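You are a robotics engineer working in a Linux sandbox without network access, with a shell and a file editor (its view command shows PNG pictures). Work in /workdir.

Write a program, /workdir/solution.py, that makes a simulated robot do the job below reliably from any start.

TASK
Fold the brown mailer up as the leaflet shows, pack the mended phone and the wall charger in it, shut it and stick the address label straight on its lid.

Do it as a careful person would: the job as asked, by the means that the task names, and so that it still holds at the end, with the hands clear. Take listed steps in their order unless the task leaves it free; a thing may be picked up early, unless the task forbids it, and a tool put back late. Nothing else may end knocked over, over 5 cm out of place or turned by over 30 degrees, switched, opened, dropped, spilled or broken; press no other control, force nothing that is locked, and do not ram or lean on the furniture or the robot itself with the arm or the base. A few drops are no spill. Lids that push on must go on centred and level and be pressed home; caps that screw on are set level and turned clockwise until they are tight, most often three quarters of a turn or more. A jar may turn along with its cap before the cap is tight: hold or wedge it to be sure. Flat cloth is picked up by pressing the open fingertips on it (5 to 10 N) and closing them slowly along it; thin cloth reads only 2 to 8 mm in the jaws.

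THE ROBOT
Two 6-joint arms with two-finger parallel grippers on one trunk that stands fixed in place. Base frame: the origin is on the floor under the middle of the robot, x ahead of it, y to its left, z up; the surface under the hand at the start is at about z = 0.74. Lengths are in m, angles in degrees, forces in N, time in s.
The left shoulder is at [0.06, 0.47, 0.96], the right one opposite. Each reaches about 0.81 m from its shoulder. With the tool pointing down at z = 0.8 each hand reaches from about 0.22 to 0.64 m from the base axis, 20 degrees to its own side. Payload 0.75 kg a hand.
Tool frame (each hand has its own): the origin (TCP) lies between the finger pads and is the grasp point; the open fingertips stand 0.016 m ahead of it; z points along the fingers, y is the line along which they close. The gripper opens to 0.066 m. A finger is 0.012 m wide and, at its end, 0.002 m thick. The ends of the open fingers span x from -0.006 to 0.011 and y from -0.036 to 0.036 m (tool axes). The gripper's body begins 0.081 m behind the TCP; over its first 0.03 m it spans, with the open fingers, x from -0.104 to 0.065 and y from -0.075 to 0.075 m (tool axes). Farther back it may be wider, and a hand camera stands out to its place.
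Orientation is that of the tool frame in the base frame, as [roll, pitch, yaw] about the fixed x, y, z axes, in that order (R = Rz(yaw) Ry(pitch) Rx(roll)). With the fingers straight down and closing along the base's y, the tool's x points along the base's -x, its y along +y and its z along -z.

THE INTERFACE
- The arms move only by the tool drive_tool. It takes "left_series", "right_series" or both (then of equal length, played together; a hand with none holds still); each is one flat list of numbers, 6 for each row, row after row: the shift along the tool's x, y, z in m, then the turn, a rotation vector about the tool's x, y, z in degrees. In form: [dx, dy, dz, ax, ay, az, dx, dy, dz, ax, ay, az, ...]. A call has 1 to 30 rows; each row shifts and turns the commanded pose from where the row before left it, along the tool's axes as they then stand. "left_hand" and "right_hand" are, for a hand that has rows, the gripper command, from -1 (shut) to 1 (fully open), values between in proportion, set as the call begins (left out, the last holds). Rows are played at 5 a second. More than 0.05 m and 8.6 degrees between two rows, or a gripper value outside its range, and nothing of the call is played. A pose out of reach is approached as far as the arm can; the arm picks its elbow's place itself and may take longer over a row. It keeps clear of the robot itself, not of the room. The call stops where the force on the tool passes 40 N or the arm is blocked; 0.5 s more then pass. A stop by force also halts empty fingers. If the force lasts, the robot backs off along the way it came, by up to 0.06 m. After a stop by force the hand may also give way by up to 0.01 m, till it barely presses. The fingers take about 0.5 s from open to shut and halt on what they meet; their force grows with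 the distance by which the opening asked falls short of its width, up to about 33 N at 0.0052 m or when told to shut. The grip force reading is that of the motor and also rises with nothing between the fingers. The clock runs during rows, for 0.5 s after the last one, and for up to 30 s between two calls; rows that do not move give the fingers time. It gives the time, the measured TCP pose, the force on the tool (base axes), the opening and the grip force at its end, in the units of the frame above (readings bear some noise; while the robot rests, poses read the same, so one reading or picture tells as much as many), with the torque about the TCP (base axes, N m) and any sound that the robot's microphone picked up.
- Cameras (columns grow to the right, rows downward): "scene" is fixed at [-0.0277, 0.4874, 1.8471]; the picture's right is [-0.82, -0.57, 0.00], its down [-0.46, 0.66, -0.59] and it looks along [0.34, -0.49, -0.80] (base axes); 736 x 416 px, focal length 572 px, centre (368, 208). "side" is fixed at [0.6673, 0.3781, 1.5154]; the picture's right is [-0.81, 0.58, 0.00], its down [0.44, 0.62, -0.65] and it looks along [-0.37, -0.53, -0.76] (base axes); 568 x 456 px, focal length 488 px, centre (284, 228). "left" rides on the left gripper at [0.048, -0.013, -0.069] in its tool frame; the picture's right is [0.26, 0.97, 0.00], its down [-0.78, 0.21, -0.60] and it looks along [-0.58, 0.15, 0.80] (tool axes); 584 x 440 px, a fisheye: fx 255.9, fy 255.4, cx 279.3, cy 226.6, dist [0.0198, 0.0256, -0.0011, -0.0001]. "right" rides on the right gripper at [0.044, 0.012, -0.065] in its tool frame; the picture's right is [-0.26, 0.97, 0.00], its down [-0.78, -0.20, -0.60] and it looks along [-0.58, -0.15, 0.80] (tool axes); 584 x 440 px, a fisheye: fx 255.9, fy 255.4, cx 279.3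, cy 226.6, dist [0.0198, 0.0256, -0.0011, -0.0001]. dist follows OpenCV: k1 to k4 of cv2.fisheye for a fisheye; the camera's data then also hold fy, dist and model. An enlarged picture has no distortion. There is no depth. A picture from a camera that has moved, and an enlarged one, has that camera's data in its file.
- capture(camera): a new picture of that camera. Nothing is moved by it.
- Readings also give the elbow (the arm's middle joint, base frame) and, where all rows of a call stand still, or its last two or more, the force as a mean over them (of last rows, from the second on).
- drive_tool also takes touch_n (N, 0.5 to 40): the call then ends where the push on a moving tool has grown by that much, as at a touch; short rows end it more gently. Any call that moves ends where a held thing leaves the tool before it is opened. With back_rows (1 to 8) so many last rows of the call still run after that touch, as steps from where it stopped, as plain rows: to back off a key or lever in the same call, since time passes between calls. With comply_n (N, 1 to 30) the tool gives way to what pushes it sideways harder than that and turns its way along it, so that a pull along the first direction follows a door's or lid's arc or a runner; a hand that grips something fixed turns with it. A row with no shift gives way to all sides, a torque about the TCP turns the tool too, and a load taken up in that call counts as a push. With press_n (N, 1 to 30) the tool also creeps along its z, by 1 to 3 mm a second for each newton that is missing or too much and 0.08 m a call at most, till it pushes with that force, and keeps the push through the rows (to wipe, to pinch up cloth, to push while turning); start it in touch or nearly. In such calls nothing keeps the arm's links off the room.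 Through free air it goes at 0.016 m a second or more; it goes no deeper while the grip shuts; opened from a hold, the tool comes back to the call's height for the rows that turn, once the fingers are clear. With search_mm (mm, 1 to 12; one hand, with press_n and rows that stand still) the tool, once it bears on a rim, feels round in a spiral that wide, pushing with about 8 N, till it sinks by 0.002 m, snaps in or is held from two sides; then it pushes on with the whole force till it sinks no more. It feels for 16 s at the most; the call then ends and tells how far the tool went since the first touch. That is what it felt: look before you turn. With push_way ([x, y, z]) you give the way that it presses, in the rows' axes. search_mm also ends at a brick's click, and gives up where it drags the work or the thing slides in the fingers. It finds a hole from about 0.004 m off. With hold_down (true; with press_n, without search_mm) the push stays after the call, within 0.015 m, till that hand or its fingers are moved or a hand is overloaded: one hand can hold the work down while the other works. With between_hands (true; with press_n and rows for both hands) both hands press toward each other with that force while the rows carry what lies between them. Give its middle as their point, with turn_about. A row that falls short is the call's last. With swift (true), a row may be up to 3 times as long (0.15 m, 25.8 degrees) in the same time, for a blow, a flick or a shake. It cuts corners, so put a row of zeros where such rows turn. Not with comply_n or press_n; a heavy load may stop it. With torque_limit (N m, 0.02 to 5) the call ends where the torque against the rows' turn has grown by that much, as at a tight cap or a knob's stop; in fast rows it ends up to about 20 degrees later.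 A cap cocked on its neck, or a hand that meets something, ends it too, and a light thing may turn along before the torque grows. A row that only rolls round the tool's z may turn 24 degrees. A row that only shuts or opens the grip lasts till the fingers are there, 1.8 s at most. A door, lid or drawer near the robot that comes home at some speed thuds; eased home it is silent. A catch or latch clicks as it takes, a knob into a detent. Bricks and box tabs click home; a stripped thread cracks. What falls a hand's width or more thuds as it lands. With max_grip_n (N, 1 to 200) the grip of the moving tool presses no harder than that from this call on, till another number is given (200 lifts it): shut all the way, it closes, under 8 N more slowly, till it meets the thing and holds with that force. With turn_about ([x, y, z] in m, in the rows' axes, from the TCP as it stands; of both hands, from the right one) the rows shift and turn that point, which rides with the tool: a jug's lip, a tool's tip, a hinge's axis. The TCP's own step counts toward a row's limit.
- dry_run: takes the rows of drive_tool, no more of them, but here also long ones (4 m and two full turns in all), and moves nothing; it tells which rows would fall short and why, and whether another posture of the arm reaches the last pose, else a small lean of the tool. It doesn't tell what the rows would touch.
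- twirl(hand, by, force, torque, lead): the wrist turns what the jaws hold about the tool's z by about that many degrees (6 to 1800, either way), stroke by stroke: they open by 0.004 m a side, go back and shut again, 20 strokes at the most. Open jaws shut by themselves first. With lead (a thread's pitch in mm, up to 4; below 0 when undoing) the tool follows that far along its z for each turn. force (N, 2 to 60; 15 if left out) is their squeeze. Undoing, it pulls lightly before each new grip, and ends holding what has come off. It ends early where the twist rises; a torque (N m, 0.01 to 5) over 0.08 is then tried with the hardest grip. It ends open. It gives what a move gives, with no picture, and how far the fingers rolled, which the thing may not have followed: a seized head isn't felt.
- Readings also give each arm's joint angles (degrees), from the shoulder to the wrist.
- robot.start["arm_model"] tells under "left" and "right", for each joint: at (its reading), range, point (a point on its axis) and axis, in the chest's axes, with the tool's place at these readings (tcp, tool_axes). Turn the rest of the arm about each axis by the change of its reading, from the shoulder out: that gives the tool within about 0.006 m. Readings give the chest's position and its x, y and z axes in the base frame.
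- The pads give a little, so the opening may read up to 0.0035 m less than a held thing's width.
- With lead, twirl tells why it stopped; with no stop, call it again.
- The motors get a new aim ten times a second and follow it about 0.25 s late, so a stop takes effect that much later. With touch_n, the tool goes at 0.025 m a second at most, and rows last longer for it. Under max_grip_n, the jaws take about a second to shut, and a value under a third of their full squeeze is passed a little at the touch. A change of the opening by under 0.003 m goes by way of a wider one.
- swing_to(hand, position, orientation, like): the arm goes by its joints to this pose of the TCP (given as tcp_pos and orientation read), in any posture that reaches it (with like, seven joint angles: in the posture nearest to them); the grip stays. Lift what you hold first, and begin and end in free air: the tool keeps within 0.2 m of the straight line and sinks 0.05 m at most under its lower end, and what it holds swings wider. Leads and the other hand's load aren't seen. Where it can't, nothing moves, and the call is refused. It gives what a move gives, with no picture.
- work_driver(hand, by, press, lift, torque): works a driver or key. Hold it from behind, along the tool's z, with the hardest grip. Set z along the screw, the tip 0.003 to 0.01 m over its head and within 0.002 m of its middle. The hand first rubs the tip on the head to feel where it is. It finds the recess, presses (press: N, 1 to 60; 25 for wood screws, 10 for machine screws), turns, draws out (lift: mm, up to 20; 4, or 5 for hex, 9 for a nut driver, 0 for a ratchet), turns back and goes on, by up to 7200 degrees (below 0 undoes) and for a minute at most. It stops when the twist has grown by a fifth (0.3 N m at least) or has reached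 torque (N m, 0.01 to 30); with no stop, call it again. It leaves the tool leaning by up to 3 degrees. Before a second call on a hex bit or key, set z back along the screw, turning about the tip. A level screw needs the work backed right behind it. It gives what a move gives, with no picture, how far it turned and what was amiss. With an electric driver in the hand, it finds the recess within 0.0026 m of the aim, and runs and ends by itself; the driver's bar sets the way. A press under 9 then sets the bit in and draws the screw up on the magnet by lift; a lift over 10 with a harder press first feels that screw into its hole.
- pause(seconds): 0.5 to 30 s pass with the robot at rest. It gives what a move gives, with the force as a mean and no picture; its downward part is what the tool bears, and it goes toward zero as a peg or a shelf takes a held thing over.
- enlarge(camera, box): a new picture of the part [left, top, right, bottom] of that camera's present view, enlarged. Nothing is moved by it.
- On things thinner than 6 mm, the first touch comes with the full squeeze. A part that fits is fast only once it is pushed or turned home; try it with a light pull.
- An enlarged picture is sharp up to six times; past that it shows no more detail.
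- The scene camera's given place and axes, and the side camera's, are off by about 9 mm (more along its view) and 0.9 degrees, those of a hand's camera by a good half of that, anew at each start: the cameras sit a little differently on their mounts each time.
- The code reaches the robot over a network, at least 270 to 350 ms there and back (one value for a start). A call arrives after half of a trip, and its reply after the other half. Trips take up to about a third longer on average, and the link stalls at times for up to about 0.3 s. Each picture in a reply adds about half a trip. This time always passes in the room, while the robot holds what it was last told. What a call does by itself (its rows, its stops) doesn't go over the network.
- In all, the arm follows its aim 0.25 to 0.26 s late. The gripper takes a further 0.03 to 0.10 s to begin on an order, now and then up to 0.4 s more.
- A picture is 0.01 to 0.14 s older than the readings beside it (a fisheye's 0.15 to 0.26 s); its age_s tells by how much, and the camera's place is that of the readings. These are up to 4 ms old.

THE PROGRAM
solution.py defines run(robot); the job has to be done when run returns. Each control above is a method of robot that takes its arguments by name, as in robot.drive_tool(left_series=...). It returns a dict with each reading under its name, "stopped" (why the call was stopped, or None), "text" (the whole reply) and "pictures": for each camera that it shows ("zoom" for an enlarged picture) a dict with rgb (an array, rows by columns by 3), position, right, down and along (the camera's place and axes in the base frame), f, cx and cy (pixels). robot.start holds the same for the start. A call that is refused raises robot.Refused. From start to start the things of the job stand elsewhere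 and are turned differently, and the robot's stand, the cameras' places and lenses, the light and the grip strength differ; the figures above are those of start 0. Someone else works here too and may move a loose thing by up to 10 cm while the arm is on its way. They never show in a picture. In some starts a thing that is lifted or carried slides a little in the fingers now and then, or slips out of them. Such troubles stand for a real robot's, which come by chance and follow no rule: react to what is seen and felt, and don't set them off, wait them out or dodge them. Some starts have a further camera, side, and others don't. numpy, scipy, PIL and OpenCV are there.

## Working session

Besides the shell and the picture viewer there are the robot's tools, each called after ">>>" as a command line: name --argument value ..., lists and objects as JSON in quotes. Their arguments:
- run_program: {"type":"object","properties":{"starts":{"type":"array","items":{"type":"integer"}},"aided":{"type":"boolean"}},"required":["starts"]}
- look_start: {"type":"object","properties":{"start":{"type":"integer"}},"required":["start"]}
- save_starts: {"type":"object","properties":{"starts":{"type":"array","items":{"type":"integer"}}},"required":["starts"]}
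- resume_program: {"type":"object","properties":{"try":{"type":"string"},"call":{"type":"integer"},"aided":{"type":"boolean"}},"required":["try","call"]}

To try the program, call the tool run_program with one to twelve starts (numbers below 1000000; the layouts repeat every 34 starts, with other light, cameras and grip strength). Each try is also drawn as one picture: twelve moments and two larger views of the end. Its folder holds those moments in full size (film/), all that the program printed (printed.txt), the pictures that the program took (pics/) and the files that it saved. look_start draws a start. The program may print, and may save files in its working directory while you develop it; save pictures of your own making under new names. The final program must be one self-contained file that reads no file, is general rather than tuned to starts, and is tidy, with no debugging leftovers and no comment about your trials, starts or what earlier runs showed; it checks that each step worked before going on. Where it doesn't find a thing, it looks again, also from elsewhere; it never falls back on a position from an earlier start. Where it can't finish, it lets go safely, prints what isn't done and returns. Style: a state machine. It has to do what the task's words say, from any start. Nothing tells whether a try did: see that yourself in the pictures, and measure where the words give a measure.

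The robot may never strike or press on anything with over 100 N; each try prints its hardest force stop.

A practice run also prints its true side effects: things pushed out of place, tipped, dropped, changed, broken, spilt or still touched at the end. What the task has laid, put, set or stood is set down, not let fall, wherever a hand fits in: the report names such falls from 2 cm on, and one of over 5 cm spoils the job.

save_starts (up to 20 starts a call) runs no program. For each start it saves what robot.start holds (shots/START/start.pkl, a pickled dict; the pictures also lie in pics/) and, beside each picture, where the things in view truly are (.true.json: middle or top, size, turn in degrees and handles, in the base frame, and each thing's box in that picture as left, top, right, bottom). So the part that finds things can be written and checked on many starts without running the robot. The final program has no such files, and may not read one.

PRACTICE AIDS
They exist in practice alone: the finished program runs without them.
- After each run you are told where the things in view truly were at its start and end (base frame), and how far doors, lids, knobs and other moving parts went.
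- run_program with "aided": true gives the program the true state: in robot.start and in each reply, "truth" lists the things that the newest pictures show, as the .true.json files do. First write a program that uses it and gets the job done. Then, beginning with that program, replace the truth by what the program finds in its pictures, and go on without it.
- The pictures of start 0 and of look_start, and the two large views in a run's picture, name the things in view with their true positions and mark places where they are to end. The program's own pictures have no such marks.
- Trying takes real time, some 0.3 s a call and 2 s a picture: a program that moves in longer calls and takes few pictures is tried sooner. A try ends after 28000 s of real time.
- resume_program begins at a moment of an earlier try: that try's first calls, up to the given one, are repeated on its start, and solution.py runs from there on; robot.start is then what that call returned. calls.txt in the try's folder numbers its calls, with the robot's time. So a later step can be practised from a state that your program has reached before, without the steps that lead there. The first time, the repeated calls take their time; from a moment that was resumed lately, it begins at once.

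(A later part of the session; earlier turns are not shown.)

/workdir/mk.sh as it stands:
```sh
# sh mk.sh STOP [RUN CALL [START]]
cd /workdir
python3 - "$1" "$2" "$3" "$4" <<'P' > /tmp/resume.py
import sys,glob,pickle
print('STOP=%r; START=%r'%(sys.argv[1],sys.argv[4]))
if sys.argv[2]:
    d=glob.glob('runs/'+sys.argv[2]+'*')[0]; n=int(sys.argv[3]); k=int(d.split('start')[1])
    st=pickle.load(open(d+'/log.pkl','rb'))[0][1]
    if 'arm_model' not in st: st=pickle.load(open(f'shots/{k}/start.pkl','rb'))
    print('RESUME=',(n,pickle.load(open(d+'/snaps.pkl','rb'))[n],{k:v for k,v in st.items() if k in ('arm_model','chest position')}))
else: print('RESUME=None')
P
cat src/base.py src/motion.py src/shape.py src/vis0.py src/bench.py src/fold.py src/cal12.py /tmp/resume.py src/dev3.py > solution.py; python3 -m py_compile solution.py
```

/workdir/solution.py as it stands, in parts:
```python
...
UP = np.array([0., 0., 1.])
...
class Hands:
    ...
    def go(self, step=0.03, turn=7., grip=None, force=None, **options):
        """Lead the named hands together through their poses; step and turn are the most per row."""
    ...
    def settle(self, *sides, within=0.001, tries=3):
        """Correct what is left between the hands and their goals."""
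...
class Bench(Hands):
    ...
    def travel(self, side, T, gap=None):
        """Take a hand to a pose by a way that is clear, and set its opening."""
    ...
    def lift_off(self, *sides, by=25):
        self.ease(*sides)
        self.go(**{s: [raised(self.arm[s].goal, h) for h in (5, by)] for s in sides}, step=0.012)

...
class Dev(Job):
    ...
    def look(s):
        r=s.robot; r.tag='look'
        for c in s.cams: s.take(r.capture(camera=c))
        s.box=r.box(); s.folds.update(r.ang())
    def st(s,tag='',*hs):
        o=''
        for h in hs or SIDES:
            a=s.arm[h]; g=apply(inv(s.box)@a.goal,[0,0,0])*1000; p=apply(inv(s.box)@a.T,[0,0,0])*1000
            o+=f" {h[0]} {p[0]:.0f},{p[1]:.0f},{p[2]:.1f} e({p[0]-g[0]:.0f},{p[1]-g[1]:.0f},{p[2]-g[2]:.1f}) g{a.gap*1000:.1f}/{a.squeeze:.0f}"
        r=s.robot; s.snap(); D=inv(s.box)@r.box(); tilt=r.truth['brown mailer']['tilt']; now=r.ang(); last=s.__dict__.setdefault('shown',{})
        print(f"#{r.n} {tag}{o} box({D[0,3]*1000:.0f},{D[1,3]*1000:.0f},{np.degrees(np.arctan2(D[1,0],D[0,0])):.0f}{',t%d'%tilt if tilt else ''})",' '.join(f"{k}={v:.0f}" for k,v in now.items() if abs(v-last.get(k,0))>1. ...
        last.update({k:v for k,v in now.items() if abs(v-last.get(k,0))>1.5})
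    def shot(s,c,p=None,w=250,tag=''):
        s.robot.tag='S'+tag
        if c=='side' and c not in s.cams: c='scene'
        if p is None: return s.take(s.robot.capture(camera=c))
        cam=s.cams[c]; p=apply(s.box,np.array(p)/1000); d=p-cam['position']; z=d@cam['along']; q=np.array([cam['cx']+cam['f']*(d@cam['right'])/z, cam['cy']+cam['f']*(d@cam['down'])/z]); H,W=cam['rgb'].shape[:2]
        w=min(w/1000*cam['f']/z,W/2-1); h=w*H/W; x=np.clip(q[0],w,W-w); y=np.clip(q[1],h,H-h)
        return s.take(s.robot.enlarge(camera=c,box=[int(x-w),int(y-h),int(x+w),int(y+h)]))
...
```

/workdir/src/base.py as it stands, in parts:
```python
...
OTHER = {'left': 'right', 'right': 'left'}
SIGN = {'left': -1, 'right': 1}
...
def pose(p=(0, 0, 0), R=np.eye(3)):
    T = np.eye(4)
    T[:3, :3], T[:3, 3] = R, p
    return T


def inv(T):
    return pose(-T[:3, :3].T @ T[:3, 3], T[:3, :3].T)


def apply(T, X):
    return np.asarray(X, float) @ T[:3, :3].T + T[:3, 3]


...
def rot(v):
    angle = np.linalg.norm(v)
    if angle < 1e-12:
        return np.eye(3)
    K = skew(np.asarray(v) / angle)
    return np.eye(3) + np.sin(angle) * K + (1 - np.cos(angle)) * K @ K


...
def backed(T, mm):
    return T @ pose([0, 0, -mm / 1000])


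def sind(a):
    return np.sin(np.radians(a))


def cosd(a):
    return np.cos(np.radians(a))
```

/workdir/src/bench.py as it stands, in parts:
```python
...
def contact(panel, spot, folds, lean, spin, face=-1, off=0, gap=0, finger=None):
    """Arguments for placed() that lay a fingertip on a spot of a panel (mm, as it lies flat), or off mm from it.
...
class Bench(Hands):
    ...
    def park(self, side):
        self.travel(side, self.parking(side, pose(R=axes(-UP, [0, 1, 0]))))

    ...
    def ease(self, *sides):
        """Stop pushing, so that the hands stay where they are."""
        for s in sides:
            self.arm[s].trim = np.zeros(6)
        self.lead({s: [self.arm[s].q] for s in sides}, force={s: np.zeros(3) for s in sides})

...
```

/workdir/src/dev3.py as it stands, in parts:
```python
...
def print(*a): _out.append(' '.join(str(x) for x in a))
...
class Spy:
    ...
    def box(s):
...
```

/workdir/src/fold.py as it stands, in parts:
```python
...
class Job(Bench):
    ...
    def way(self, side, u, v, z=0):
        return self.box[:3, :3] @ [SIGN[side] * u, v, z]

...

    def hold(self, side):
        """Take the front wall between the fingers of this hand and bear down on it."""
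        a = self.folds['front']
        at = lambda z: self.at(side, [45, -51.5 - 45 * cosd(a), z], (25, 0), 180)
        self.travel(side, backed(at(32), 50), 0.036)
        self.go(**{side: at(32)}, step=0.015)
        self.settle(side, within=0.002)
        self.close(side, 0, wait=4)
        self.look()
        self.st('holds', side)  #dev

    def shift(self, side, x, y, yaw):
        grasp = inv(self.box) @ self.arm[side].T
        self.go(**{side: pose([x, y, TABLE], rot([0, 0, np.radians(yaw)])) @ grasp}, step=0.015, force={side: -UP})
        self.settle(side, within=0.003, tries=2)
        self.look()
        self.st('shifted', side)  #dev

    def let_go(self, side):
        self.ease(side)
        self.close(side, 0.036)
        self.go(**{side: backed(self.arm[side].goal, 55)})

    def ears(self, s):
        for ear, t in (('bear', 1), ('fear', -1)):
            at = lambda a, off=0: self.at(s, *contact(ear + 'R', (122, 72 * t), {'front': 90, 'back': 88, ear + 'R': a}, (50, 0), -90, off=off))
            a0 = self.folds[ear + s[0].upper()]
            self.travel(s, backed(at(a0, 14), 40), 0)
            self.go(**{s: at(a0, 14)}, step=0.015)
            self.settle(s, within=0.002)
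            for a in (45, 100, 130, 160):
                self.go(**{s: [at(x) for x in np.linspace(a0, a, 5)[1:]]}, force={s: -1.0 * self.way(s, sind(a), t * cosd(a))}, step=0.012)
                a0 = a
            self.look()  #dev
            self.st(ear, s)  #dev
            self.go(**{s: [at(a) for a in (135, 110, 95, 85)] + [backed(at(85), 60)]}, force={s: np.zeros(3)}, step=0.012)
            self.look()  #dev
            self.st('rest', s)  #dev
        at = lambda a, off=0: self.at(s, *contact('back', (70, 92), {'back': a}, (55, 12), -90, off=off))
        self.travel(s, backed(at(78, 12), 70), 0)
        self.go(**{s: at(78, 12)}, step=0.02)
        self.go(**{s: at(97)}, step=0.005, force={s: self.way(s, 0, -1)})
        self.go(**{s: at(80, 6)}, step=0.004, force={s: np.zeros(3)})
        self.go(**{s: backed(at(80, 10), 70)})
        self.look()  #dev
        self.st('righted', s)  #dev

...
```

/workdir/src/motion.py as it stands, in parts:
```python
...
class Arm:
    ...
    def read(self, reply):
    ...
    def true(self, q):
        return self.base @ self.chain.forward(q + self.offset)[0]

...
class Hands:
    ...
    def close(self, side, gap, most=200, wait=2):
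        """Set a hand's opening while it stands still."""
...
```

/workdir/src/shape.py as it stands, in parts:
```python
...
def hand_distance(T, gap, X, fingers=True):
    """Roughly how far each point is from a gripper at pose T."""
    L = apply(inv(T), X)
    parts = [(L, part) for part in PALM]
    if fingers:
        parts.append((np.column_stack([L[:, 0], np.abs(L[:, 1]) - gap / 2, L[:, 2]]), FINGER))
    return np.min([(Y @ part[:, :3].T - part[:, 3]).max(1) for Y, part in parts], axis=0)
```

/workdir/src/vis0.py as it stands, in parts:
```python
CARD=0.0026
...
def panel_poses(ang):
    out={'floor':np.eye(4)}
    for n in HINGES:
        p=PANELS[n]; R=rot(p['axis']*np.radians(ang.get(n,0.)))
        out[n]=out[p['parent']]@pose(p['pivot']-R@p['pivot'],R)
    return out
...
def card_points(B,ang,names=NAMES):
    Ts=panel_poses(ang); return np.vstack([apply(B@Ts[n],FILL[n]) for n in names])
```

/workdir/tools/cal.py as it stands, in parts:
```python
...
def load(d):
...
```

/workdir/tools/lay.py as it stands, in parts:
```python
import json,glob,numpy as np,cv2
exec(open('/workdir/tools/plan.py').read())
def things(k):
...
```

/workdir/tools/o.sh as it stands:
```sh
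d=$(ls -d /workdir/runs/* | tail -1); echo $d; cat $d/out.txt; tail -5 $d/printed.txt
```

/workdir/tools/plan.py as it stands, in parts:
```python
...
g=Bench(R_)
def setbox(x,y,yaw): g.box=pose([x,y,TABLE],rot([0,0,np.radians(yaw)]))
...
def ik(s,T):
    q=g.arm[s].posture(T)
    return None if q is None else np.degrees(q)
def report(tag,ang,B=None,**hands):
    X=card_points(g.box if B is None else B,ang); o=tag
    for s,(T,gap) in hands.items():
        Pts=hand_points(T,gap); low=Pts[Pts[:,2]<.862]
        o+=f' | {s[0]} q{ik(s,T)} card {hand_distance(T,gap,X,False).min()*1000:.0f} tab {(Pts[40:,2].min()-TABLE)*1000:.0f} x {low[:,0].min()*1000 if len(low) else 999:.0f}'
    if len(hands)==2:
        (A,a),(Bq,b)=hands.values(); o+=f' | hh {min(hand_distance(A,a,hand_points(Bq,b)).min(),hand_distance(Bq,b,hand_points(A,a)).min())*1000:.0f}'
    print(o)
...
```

```bash
cd /workdir; sh mk.sh next 054 254 probe; cat >> solution.py <<'E'
def probe(self):
    s='right'
    at = lambda z: self.at(s, [79.5, -8, z], (0, -6), 0)
    self.travel(s, at(85), 0)
    self.go(**{s: at(70)}, step=.006); self.settle(s); self.st('over',s)
    self.go(**{s: at(61)}, step=.003)
    for f in (3,8,15):
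        self.go(force={s: -f*UP}, wait=1)
        self.look(); self.st('press %d'%f, s)
    self.lift_off(s)
    self.look(); self.st('free',s); self.shot('side', [80, 0, 30], 70)
    self.travel(s, self.at(s, [20, -8, 75], (-10, -10), 180), .066); self.shot(s)
    return 'next'
Dev.probe=probe
E
```

```text
(no output)
```

>>> resume_program --try "runs/054_start12" --call 254 --aided true

```text
start 12: the program ran to its end; ended at 363 s after 22 calls; force stops 0; side effects: rp mailer front is still touched; picture: runs/056_start12/film.png
truly, at the start (base frame, m): brown mailer middle [0.332, -0.066, 0.741], turned -85.0 degrees; mended phone middle [0.288, -0.341, 0.748], turned -37.0 degrees; brown mailer inside top [0.336, -0.066, 0.743], turned -85.0 degrees; wall charger middle [0.555, -0.262, 0.749], turned -54.0 degrees; address label middle [0.515, 0.187, 0.815], turned -56.0 degrees; brown mailer left outer wall middle [0.321, 0.051, 0.741], turned to -0.0 degrees (shut 90.0, open 0.0); brown mailer left wall top middle [0.318, 0.084, 0.741], turned to -0.0 degrees (shut 90.0, open 0.0); brown mailer left back ear middle [0.401, 0.048, 0.741], turned to 0.0 degrees (shut 90.0, open 0.0); brown mailer left inner wall middle [0.315, 0.116, 0.741], turned to -0.0 degrees (shut 90.0, open 0.0); brown mailer left front ear middle [0.243, 0.034, 0.741], turned to -0.0 degrees (shut 90.0, open 0.0); brown mailer left lid wing middle [0.483, 0.046, 0.741], turned to 0.0 degrees (shut 90.0, open 0.0); brown mailer back wall middle [0.412, -0.059, 0.741], turned to -0.0 degrees (shut 90.0, open 0.0); brown mailer front wall middle [0.251, -0.073, 0.741], turned to 0.0 degrees (shut 90.0, open 0.0); brown mailer right inner wall middle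 [0.348, -0.248, 0.741], turned to -0.0 degrees (shut 90.0, open 0.0); brown mailer right wall top middle [0.345, -0.217, 0.741], turned to -0.0 degrees (shut 90.0, open 0.0); brown mailer right outer wall middle [0.342, -0.184, 0.741], turned to -0.0 degrees (shut 90.0, open 0.0)
truly, at the end (base frame, m): brown mailer middle [0.351, -0.022, 0.742], turned -91.0 degrees; mended phone middle [0.288, -0.341, 0.748], turned -37.0 degrees; brown mailer inside top [0.355, -0.022, 0.743], turned -91.0 degrees; wall charger middle [0.555, -0.262, 0.749], turned -54.0 degrees; address label middle [0.515, 0.187, 0.815], turned -56.0 degrees; brown mailer left front ear middle [0.298, 0.086, 0.769], turned to -5.9 degrees (shut 90.0, open 0.0); brown mailer front wall middle [0.299, -0.021, 0.771], turned to 88.9 degrees (shut 90.0, open 0.0); brown mailer lid middle [0.411, -0.022, 0.85], turned to -1.0 degrees (shut 90.0, open 0.0); brown mailer right wall top middle [0.35, -0.107, 0.8], turned to 92.6 degrees (shut 90.0, open 0.0); brown mailer right inner wall middle [0.35, -0.103, 0.772], turned to 86.7 degrees (shut 90.0, open 0.0); brown mailer back wall middle [0.404, -0.022, 0.771], turned to 86.0 degrees (shut 90.0, open 0.0); brown mailer right outer wall middle [0.35, -0.11, 0.771], turned to 89.5 degrees (shut 90.0, open 0.0); brown mailer left outer wall middle [0.352, 0.096, 0.742], turned to 0.8 degrees (shut 90.0, open 0.0); brown mailer right front ear middle [0.32, -0.106, 0.77], turned to 89.4 degrees (shut 90.0, open 0.0); brown mailer right back ear middle [0.381, -0.107, 0.771], turned to 89.4 degrees (shut 90.0, open 0.0); brown mailer right lid wing middle [0.409, -0.121, 0.85], turned to 1.2 degrees (shut 90.0, open 0.0)
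truly, parts that move: brown mailer left outer wall turns from 90 (shut) to 0 (open) degrees: -0 at the start, -0 to 0.8 on the way, 0.8 at the end; brown mailer left wall top turns from 90 (shut) to 0 (open) degrees: -0 at the start, -0 to 1.1 on the way, 1.1 at the end; brown mailer left back ear turns from 90 (shut) to 0 (open) degrees: 0 at the start, 0 to 0 on the way, 0 at the end; brown mailer left inner wall turns from 90 (shut) to 0 (open) degrees: -0 at the start, -0 to -0 on the way, -0 at the end; brown mailer left front ear turns from 90 (shut) to 0 (open) degrees: -0 at the start, -5.9 to -0 on the way, -5.9 at the end; brown mailer left lid wing turns from 90 (shut) to 0 (open) degrees: 0 at the start, 0 to 0 on the way, 0 at the end; brown mailer back wall turns from 90 (shut) to 0 (open) degrees: -0 at the start, -0 to 86 on the way, 86 at the end; brown mailer front wall turns from 90 (shut) to 0 (open) degrees: 0 at the start, 0 to 89 on the way, 88.9 at the end
```

```bash
cd /workdir; sh tools/o.sh
```

```text
/workdir/runs/056_start12
== #254 probe
#259 over r 80,-8,69.4 e(0,-0,-0.6) g0.1/26 box(0,0,-0) 
  SOUND click
#263 press 3 r 79,-8,61.4 e(-0,-0,0.4) g0.1/26 box(0,0,0) innerR=98 topR=81
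#266 press 8 r 79,-8,60.5 e(-0,-0,-0.5) g0.1/26 box(0,0,0) innerR=90 topR=89
#269 press 15 r 79,-8,60.1 e(-0,-1,-0.9) g0.1/26 box(0,0,0) innerR=87 topR=93
#273 free r 77,-3,90.0 e(-2,6,4.9) g0.1/26 box(0,0,-0) lid=-1
== #276 next {'topL': 1, 'bearL': -28, 'innerL': 2, 'fearL': -6, 'back': 86, 'front': 89, 'innerR': 87, 'topR': 93, 'outerR': 90, 'fearR': 89, 'bearR': 89, 'wingR': 1}
```

```bash
cd /workdir
python3 - <<'E'
exec(open('/workdir/tools/plan.py').read())
base={'front':90,'back':86,**{n+s:90 for n in ('outer','top','inner','fear','bear') for s in 'LR'}}
setbox(.34,0,-90)
for u,l in ((45,25),(25,10),(20,12),(15,15)):
    H=g.at('left',[u,-51.5,32],(l,0),180)
    ang={**base,'wingL':88}
    print(u,l,'holder-wing',hand_distance(H,.002,card_points(g.box,ang,['wingL','lid','innerL','topL'])).min()*1000, ik('left',H))
H=g.at('left',[20,-51.5,32],(12,0),180)
for a in (0,30,60,90,120,140,160):
    ang={**base,'wingL':88,'wingR':a}
    c=contact('wingR',(113,152),ang,(55,np.interp(a,[60,150],[0,-25])),-90)
    report(f'wing {a} {c[0]}',ang,right=(g.at('right',*c),0),left=(H,.002))
ang={**base,'wingL':88,'wingR':88}
for lean in (5,20,35):
  G=inv(g.box@panel_poses(ang)['tuck'])@g.at('right',[20,64.5,192],(lean,4),180)
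  for f in np.linspace(0,1,6):
    a2={**ang,'lid':-78*f,'tuck':115*f}
    report(f'lid {lean} {f:.1f}',a2,right=(g.box@panel_poses(a2)['tuck']@G,0.002),left=(H,.002))
E
```

```text
45 25 holder-wing -11.016529261366772 [ 55.  30. 108.  35.  25. 116.]
25 10 holder-wing 9.89986896885265 [ 61.  36.  91.   7.  44. 146.]
20 12 holder-wing 11.049425056798228 [ 60.  36.  92.   9.  42. 144.]
15 15 holder-wing 10.628013213755803 [ 60.  36.  93.  12.  39. 141.]
wing 0 [113.  76. 100.] | r q[ 27.  30. 108.  82.  48. -37.] card 52 tab 87 x 356 | l q[ 60.  36.  92.   9.  42. 144.] card 11 tab 112 x 212 | hh 95
wing 30 [112.  48. 102.] | r q[ 29.  27. 114.  86.  46. -40.] card 57 tab 89 x 328 | l q[ 60.  36.  92.   9.  42. 144.] card 11 tab 112 x 212 | hh 88
wing 60 [ 99.  30. 104.] | r q[ 32.  26. 116.  89.  44. -42.] card 56 tab 90 x 310 | l q[ 60.  36.  92.   9.  42. 144.] card 11 tab 112 x 212 | hh 76
wing 90 [ 79.  23. 104.] | r q[ 37.  25. 119. 100.  38. -54.] card 44 tab 87 x 299 | l q[ 60.  36.  92.   9.  42. 144.] card 11 tab 112 x 212 | hh 61
wing 120 [ 63.  25. 104.] | r q[ 41.  25. 119. 111.  32. -68.] card 40 tab 85 x 297 | l q[ 60.  36.  92.   9.  42. 144.] card 11 tab 112 x 212 | hh 45
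wing 140 [ 53.  32. 103.] | r q[ 43.  25. 118. 119.  29. -78.] card 38 tab 84 x 299 | l q[ 60.  36.  92.   9.  42. 144.] card 11 tab 112 x 212 | hh 35
wing 160 [ 45.  41. 103.] | r q[ 43.  26. 116. 122.  28. -82.] card 31 tab 83 x 308 | l q[ 60.  36.  92.   9.  42. 144.] card 11 tab 112 x 212 | hh 37
lid 5 0.0 | r q[ 50.  47.  38.   6.  94. 140.] card 60 tab 271 x 999 | l q[ 60.  36.  92.   9.  42. 144.] card 11 tab 112 x 212 | hh 32
lid 5 0.2 | r q[ 50.  46.  42.   1.  86. 140.] card 60 tab 266 x 999 | l q[ 60.  36.  92.   9.  42. 144.] card 11 tab 112 x 212 | hh 28
lid 5 0.4 | r q[ 51.  44.  48.  -5.  77. 141.] card 60 tab 242 x 999 | l q[ 60.  36.  92.   9.  42. 144.] card 16 tab 112 x 212 | hh 30
lid 5 0.6 | r q[ 52.  43.  56. -12.  67. 144.] card 60 tab 210 x 999 | l q[ 60.  36.  92.   9.  42. 144.] card 24 tab 112 x 212 | hh 28
lid 5 0.8 | r q[ 53.  42.  63. -21.  56. 150.] card 60 tab 172 x 999 | l q[ 60.  36.  92.   9.  42. 144.] card 31 tab 112 x 212 | hh 25
lid 5 1.0 | r q[ 55.  43.  71. -33.  47. 162.] card 47 tab 130 x 445 | l q[ 60.  36.  92.   9.  42. 144.] card 34 tab 112 x 212 | hh 9
lid 20 0.0 | r q[ 46.  35.  63.  17.  71. 131.] card 54 tab 251 x 999 | l q[ 60.  36.  92.   9.  42. 144.] card 11 tab 112 x 212 | hh 48
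lid 20 0.2 | r q[ 46.  34.  64.  12.  65. 131.] card 54 tab 246 x 999 | l q[ 60.  36.  92.   9.  42. 144.] card 11 tab 112 x 212 | hh 46
lid 20 0.4 | r q[ 47.  34.  68.   7.  56. 131.] card 54 tab 229 x 999 | l q[ 60.  36.  92.   9.  42. 144.] card 16 tab 112 x 212 | hh 37
lid 20 0.6 | r q[ 48.  34.  73.   1.  46. 133.] card 54 tab 200 x 999 | l q[ 60.  36.  92.   9.  42. 144.] card 24 tab 112 x 212 | hh 40
lid 20 0.8 | r q[ 49.  35.  79.  -8.  35. 138.] card 50 tab 162 x 999 | l q[ 60.  36.  92.   9.  42. 144.] card 31 tab 112 x 212 | hh 33
lid 20 1.0 | r q[ 51.  37.  85. -26.  24. 154.] card 34 tab 121 x 372 | l q[ 60.  36.  92.   9.  42. 144.] card 34 tab 112 x 212 | hh 22
lid 35 0.0 | r q[ 42.  28.  79.  34.  55. 116.] card 48 tab 212 x 999 | l q[ 60.  36.  92.   9.  42. 144.] card 11 tab 112 x 212 | hh 51
lid 35 0.2 | r q[ 42.  29.  79.  31.  49. 113.] card 48 tab 206 x 999 | l q[ 60.  36.  92.   9.  42. 144.] card 11 tab 112 x 212 | hh 50
lid 35 0.4 | r q[ 42.  29.  81.  29.  41. 109.] card 48 tab 190 x 999 | l q[ 60.  36.  92.   9.  42. 144.] card 16 tab 112 x 212 | hh 53
lid 35 0.6 | r q[ 43.  31.  85.  28.  31. 105.] card 48 tab 168 x 999 | l q[ 60.  36.  92.   9.  42. 144.] card 24 tab 112 x 212 | hh 49
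lid 35 0.8 | r q[44. 32. 89. 30. 20. 99.] card 38 tab 140 x 999 | l q[ 60.  36.  92.   9.  42. 144.] card 31 tab 112 x 212 | hh 41
lid 35 1.0 | r qNone card 24 tab 107 x 376 | l q[ 60.  36.  92.   9.  42. 144.] card 34 tab 112 x 212 | hh 30
```

```bash
cd /workdir; python3 - <<'E'
s=open('src/fold.py').read()
i=s.index("        at = lambda a, off=0: self.at(s, *contact('back', (70, 92)")
head=s[:i].replace("def hold(self, side):","def hold(self, side, u=45, lean=25):").replace("self.at(side, [45, -51.5 - 45 * cosd(a), z], (25, 0), 180)","self.at(side, [u, -51.5 - 45 * cosd(a), z], (lean, 0), 180)")
tail='''
    def right_back(self, s):
        at = lambda a, off=0: self.at(s, *contact('back', (70, 92), {'back': a}, (55, 12), -90, off=off))
        self.travel(s, backed(at(78, 12), 70), 0)
        self.go(**{s: at(78, 12)}, step=0.02)
        self.go(**{s: at(97)}, step=0.005, force={s: self.way(s, 0, -1)})
        self.go(**{s: at(80, 6)}, step=0.004, force={s: np.zeros(3)})
        self.go(**{s: backed(at(80, 10), 70)})
        self.look()  #dev
        self.st('righted', s)  #dev

    def fold_ears(self):
        s = 'right'
        self.look()
        self.park(s)
        self.hold(OTHER[s])
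        self.shift(OTHER[s], .35, -.02, -90)
        self.go(force={OTHER[s]: -8 * UP}, wait=1)
        self.ears(s)
        self.right_back(s)
        return 'fold_sides'

    def fold_sides(self):
        self.side_up('right')
        self.roll('right')
        return 'left_side'

    def left_side(self):
        s, o = 'left', 'right'
        self.let_go(s)
        self.park(s)
        self.look()
        self.hold(o)
        self.shift(o, .35, .02, -90)
        self.go(force={o: -8 * UP}, wait=1)
        self.ears(s)
        self.side_up(s)
        self.roll(s)
        return 'wings'

    def side_up(self, s):
        o = OTHER[s]
        self.look()
        home = self.arm[o].goal
        lean = lambda a: np.interp(a, [25, 45, 70, 92], [50, 42, 32, 22])
        at = lambda a: self.at(s, *contact('innerR', (186, -12), {'outerR': a}, (lean(a), 0), np.interp(a, [45, 70, 92], [-90, -45, 30])))
        edge = self.box @ pose([-0.212 * SIGN[s], 0, 0]) if self.folds['outer' + o[0].upper()] < 45 else self.box @ pose([-0.09 * SIGN[s], 0, 0])
        rolled = lambda a: edge @ pose(R=rot([0, -SIGN[s] * np.radians(a), 0])) @ inv(edge) @ home
        self.travel(s, self.at(s, [235, -12, 22], (50, 0)), 0)
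        top = 12 if self.folds['outer' + o[0].upper()] < 45 else 15
        self.go(**{o: [rolled(a) for a in (4, 8, top)]}, force={o: np.zeros(3)})
        self.look()  #dev
        self.st('lifted')  #dev
        self.go(**{s: self.at(s, [182, -12, 22], (50, 0))}, step=0.012)
        self.st('under')  #dev
        self.go(**{s: [at(22), at(30), at(38)], o: [rolled(a) for a in (8, 4, 0)]}, step=0.012)
        self.go(force={o: -8 * UP}, wait=1)
        self.st('lowered')  #dev
        for a in (65, 92):
            self.go(**{s: [at(a - 18), at(a - 9), at(a)]}, force={s: 0.7 * self.way(s, -sind(a), 0, cosd(a))}, step=0.015)
            self.look()  #dev
            self.st('up')  #dev

    def roll(self, s):
        at = lambda u, z, lean=0, gap=9: self.at(s, [u, -8, z], (lean, -6), 90, (-1, 0), gap)
        self.go(**{s: at(88, 100, 15, 0)})
        self.settle(s, within=0.002, tries=2)
        for u, z, lean, gap, f in ((82, 82, 12, 45, 1), (73, 72, 5, 45, 2), (69, 62, 0, 45, 4), (48, 60, 0, 49, 1.5), (47, 50, 0, 48, 1), (52, 38, 0, 42, 1),
                                   (60, 26, 0, 34, 1), (68, 22, 0, 24, 0), (74, 26, 0, 14, -1), (79, 28, 0, 9, -1)):
            self.go(**{s: at(u, z, lean, gap)}, grip={s: gap / 1000}, force={s: -f * UP}, step=0.008, max_grip_n=12, sliding=True)
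            self.look()  #dev
            self.st('roll', s)  #dev
        self.close(s, 0, 9, wait=3)
        self.go(**{s: at(79, 19)}, force={s: -14 * UP}, step=0.003, sliding=True, wait=1)
        self.look()  #dev
        self.st('down', s)  #dev
        self.ease(s)
        self.close(s, 0.03)
        self.go(**{s: at(69, 80, 0, 30)})
        top = lambda z: self.at(s, [79.5, -8, z], (0, -6), 0)
        self.go(**{s: top(70)}, grip={s: 0}, turn=8)
        self.settle(s)
        self.go(**{s: top(61)}, step=0.003)
        self.go(force={s: -9 * UP}, wait=1)
        self.lift_off(s)
        self.look()  #dev
        self.st('free', s)  #dev

    def wing(self, s):
        at = lambda a, off=0: self.at(s, *contact('wingR', (113, 152), {**self.folds, 'wingR': a}, (55, np.interp(a, [60, 150], [0, -25])), -90, off=off))
        self.look()
        a0 = 0
        self.travel(s, backed(at(a0, 14), 50), 0)
        self.go(**{s: at(a0, 14)}, step=0.015)
        self.settle(s, within=0.002)
        kept = dict(self.folds)  #dev
        for a in (45, 100, 130, 160, 172):
            self.go(**{s: [at(x) for x in np.linspace(a0, a, 5)[1:]]}, force={s: -1.3 * self.way(s, sind(a), cosd(a))}, step=0.012)
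            a0 = a
            self.look()  #dev
            self.st('wing', s)  #dev
            self.folds = dict(kept)  #dev
        self.go(**{s: [at(a) for a in (150, 130, 110, 95, 85)] + [backed(at(85), 60)]}, force={s: np.zeros(3)}, step=0.012)
        self.look()  #dev
        self.st('rest', s)  #dev

    def wings(self):
        self.wing('left')
        self.let_go('right')
        self.park('right')
        self.look()
        self.hold('left', 20, 12)
        self.shift('left', .34, -.01, -90)
        self.go(force={'left': -8 * UP}, wait=1)
        self.wing('right')
        return 'lean_lid'

    def lean_lid(self):
        s = 'right'
        self.look()
        tuck = lambda **change: self.box @ panel_poses({**self.folds, **change})['tuck']
        v = apply(inv(self.box) @ tuck(), [0, 0.243, CARD / 2]) * 1000
        T = self.at(s, [20, v[1], v[2]], (20, 4), 180)
        self.travel(s, backed(T, 40), 0.04)
        self.go(**{s: T}, step=0.015)
        self.settle(s, within=0.002)
        self.close(s, 0, wait=4)
        self.st('pinched', s)  #dev
        grasp = inv(tuck()) @ T
        for f in (0.3, 0.6, 0.8, 1):
            self.go(**{s: [tuck(lid=-78 * x, tuck=115 * x) @ grasp for x in (f - 0.1, f)]}, step=0.015)
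            self.look()  #dev
            self.st('lid')  #dev
        self.go(**{s: tuck(lid=-45, tuck=66) @ grasp}, step=0.015)
        self.close(s, 0.03)
        self.go(**{s: backed(self.arm[s].goal, 50)})
        self.look()  #dev
        self.st('free', s)  #dev
        self.shot('side', [0, 30, 50], 200)  #dev
        return 'next'
'''
open('src/fold.py','w').write(head+tail)
E
sh mk.sh next 056 273 left_side
```

```text
(no output)
```

>>> resume_program --try "runs/056_start12" --call 273 --aided true

```text
start 12: the program ran to its end; ended at 388 s after 20 calls; force stops 1, the hardest at 42 N; side effects: rp mailer front is still touched; picture: runs/057_start12/film.png
truly, at the start (base frame, m): brown mailer middle [0.332, -0.066, 0.741], turned -85.0 degrees; mended phone middle [0.288, -0.341, 0.748], turned -37.0 degrees; brown mailer inside top [0.336, -0.066, 0.743], turned -85.0 degrees; wall charger middle [0.555, -0.262, 0.749], turned -54.0 degrees; address label middle [0.515, 0.187, 0.815], turned -56.0 degrees; brown mailer left outer wall middle [0.321, 0.051, 0.741], turned to -0.0 degrees (shut 90.0, open 0.0); brown mailer left wall top middle [0.318, 0.084, 0.741], turned to -0.0 degrees (shut 90.0, open 0.0); brown mailer left back ear middle [0.401, 0.048, 0.741], turned to 0.0 degrees (shut 90.0, open 0.0); brown mailer left inner wall middle [0.315, 0.116, 0.741], turned to -0.0 degrees (shut 90.0, open 0.0); brown mailer left front ear middle [0.243, 0.034, 0.741], turned to -0.0 degrees (shut 90.0, open 0.0); brown mailer left lid wing middle [0.483, 0.046, 0.741], turned to 0.0 degrees (shut 90.0, open 0.0); brown mailer back wall middle [0.412, -0.059, 0.741], turned to -0.0 degrees (shut 90.0, open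 0.0); brown mailer front wall middle [0.251, -0.073, 0.741], turned to 0.0 degrees (shut 90.0, open 0.0); brown mailer right inner wall middle [0.348, -0.248, 0.741], turned to -0.0 degrees (shut 90.0, open 0.0); brown mailer right wall top middle [0.345, -0.217, 0.741], turned to -0.0 degrees (shut 90.0, open 0.0); brown mailer right outer wall middle [0.342, -0.184, 0.741], turned to -0.0 degrees (shut 90.0, open 0.0)
truly, at the end (base frame, m): brown mailer middle [0.351, 0.021, 0.742], turned -89.0 degrees; mended phone middle [0.288, -0.341, 0.748], turned -37.0 degrees; brown mailer inside top [0.355, 0.021, 0.743], turned -89.0 degrees; wall charger middle [0.555, -0.262, 0.749], turned -54.0 degrees; address label middle [0.517, 0.113, 0.74], turned -149.0 degrees; brown mailer right front ear middle [0.323, -0.065, 0.77], turned to 89.4 degrees (shut 90.0, open 0.0); brown mailer left back ear middle [0.414, 0.126, 0.769], turned to -28.2 degrees (shut 90.0, open 0.0); brown mailer front wall middle [0.299, 0.02, 0.771], turned to 89.2 degrees (shut 90.0, open 0.0); brown mailer right inner wall middle [0.352, -0.061, 0.772], turned to 86.8 degrees (shut 90.0, open 0.0); brown mailer right wall top middle [0.352, -0.065, 0.8], turned to 92.5 degrees (shut 90.0, open 0.0); brown mailer right outer wall middle [0.352, -0.068, 0.771], turned to 89.5 degrees (shut 90.0, open 0.0); brown mailer left lid wing middle [0.41, 0.12, 0.851], turned to 0.2 degrees (shut 90.0, open 0.0); brown mailer right back ear middle [0.383, -0.064, 0.771], turned to 89.4 degrees (shut 90.0, open 0.0); brown mailer left outer wall middle [0.35, 0.139, 0.742], turned to 0.7 degrees (shut 90.0, open 0.0); brown mailer left wall top middle [0.349, 0.171, 0.743], turned to 1.1 degrees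 (shut 90.0, open 0.0); brown mailer back wall middle [0.405, 0.021, 0.771], turned to 85.9 degrees (shut 90.0, open 0.0)
truly, parts that move: brown mailer left outer wall turns from 90 (shut) to 0 (open) degrees: -0 at the start, -0 to 0.8 on the way, 0.7 at the end; brown mailer left wall top turns from 90 (shut) to 0 (open) degrees: -0 at the start, -0 to 1.1 on the way, 1.1 at the end; brown mailer left back ear turns from 90 (shut) to 0 (open) degrees: 0 at the start, -28.2 to 0 on the way, -28.2 at the end; brown mailer left inner wall turns from 90 (shut) to 0 (open) degrees: -0 at the start, -0 to 1.2 on the way, 1.2 at the end; brown mailer left front ear turns from 90 (shut) to 0 (open) degrees: -0 at the start, -5.9 to -0 on the way, -5.9 at the end; brown mailer left lid wing turns from 90 (shut) to 0 (open) degrees: 0 at the start, 0 to 0.2 on the way, 0.2 at the end; brown mailer back wall turns from 90 (shut) to 0 (open) degrees: -0 at the start, -0 to 86 on the way, 85.9 at the end; brown mailer front wall turns from 90 (shut) to 0 (open) degrees: 0 at the start, 0 to 89.2 on the way, 89.2 at the end
```

```bash
cd /workdir; sh tools/o.sh
```

```text
/workdir/runs/057_start12
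== #273 left_side
#286 holds r 44,-52,32.5 e(-2,2,0.5) g1.5/33 box(0,0,0) lid=-1
#289 shifted r 44,-52,32.3 e(1,2,-0.1) g1.5/33 box(0,0,0) 
  STOP stopped in row 3 (left hand): the force on the tool passed its limit at 42 N (the readings are from after the 
[('left_side', 854), ('ears', 809), ('go', 256), ('lead', 277), ('play', 297), ('drive', 305)] Trouble('stopped in row 3 (left hand): the force on the tool passed its limit at 42 N (the readings are from after the stop); the commanded pose is now the measured one')
```

```bash
cd /workdir; cat tools/lay.py; python3 tools/lay.py; python3 - <<'E'
import json
d=json.load(open('/workdir/shots/12/pics/000_scene.true.json')) if 0 else None
import glob
print(glob.glob('/workdir/shots/12/pics/*'))
d=json.load(open(glob.glob('/workdir/shots/12/pics/*scene.true.json')[0]))
for t in d['things']:
    if 'mailer ' not in t['name'] : print(t)
E
```

```text
import json,glob,numpy as np,cv2
exec(open('/workdir/tools/plan.py').read())
def things(k):
    out={}
    for f in glob.glob(f'/workdir/shots/{k}/pics/*.true.json'):
        for t in json.load(open(f))['things']: out[t['name']]=t
    return out
if __name__=='__main__':
    S=260; cells=[]
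    for k in range(34):
        im=np.full((170,S,3),255,np.uint8); P=lambda X:np.column_stack([S/2-(np.array(X)[:,1]-.02)*250,170-(np.array(X)[:,0]-.1)*250]).astype(np.int32)
        th=things(k)
        for n,t in th.items():
            if n=='brown mailer':
                B=pose([*t['centre'][:2],.74],rot([0,0,np.radians(t['yaw'])]))
                for p in PANELS.values(): cv2.fillPoly(im,[P(apply(B,np.column_stack([p['poly'],0*p['poly'][:,0]])))],(120,170,210))
        for n,t in th.items():
            if 'mailer' in n or 'size' not in t: continue
            c=t.get('centre',t.get('top')); B=pose(c,rot([0,0,np.radians(t.get('yaw',0))])); a,b=np.array(t['size'][:2])/2
            col=(255,0,0) if 'phone' in n else (0,160,0) if 'charger' in n else (0,0,255) if 'label' in n else (90,90,90)
            cv2.polylines(im,[P(apply(B,[[a,b,0],[a,-b,0],[-a,-b,0],[-a,b,0]]))],True,col,1)
        for x in (.2,.4,.6):
            for y in (-.4,-.2,0,.2,.4): cv2.circle(im,tuple(P([[x,y]])[0]),1,(0,0,0),-1)
        cv2.putText(im,str(k),(3,14),0,.5,(0,0,0),1); cv2.rectangle(im,(0,0),(S-1,169),(0,0,0),1); cells.append(im)
    while len(cells)%6: cells.append(cells[0]*0)
    cv2.imwrite('/workdir/view/a.png',np.vstack([np.hstack(cells[i:i+6]) for i in range(0,len(cells),6)]))
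    for n,t in things(12).items():
        if 'mailer ' not in n: print(n,{k:v for k,v in t.items() if k not in('name','box')})
brown mailer {'centre': [0.332, -0.066, 0.741], 'size': [0.176, 0.103, 0.003], 'yaw': -85.0, 'tilt': 0, 'foot_top_z': [0.74, 0.743]}
mended phone {'centre': [0.288, -0.341, 0.748], 'size': [0.112, 0.049, 0.016], 'yaw': -37.0, 'tilt': 0, 'foot_top_z': [0.74, 0.756]}
wall charger {'centre': [0.555, -0.262, 0.749], 'size': [0.069, 0.035, 0.018], 'yaw': -54.0, 'tilt': 0, 'foot_top_z': [0.74, 0.758]}
address label {'centre': [0.515, 0.187, 0.815], 'size': [0.052, 0.074, 0.0], 'yaw': -56.0, 'tilt': 0, 'foot_top_z': [0.815, 0.816]}
['/workdir/shots/12/pics/000_scene.png', '/workdir/shots/12/pics/000_left.json', '/workdir/shots/12/pics/000_left.png', '/workdir/shots/12/pics/000_side.true.json', '/workdir/shots/12/pics/000_scene.json', '/workdir/shots/12/pics/000_scene.true.json', '/workdir/shots/12/pics/000_right.true.json', '/workdir/shots/12/pics/000_right.png', '/workdir/shots/12/pics/000_left.true.json', '/workdir/shots/12/pics/000_side.json', '/workdir/shots/12/pics/000_right.json', '/workdir/shots/12/pics/000_side.png']
{'name': 'brown mailer', 'centre': [0.332, -0.066, 0.741], 'size': [0.176, 0.103, 0.003], 'yaw': -85.0, 'tilt': 0, 'foot_top_z': [0.74, 0.743], 'box': [252, 204, 338, 282]}
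{'name': 'mended phone', 'centre': [0.288, -0.341, 0.748], 'size': [0.112, 0.049, 0.016], 'yaw': -37.0, 'tilt': 0, 'foot_top_z': [0.74, 0.756], 'box': [288, 343, 363, 386]}
{'name': 'wall charger', 'centre': [0.555, -0.262, 0.749], 'size': [0.069, 0.035, 0.018], 'yaw': -54.0, 'tilt': 0, 'foot_top_z': [0.74, 0.758], 'box': [423, 255, 463, 282]}
{'name': 'address label', 'centre': [0.515, 0.187, 0.815], 'size': [0.052, 0.074, 0.0], 'yaw': -56.0, 'tilt': 0, 'foot_top_z': [0.815, 0.816]}
```

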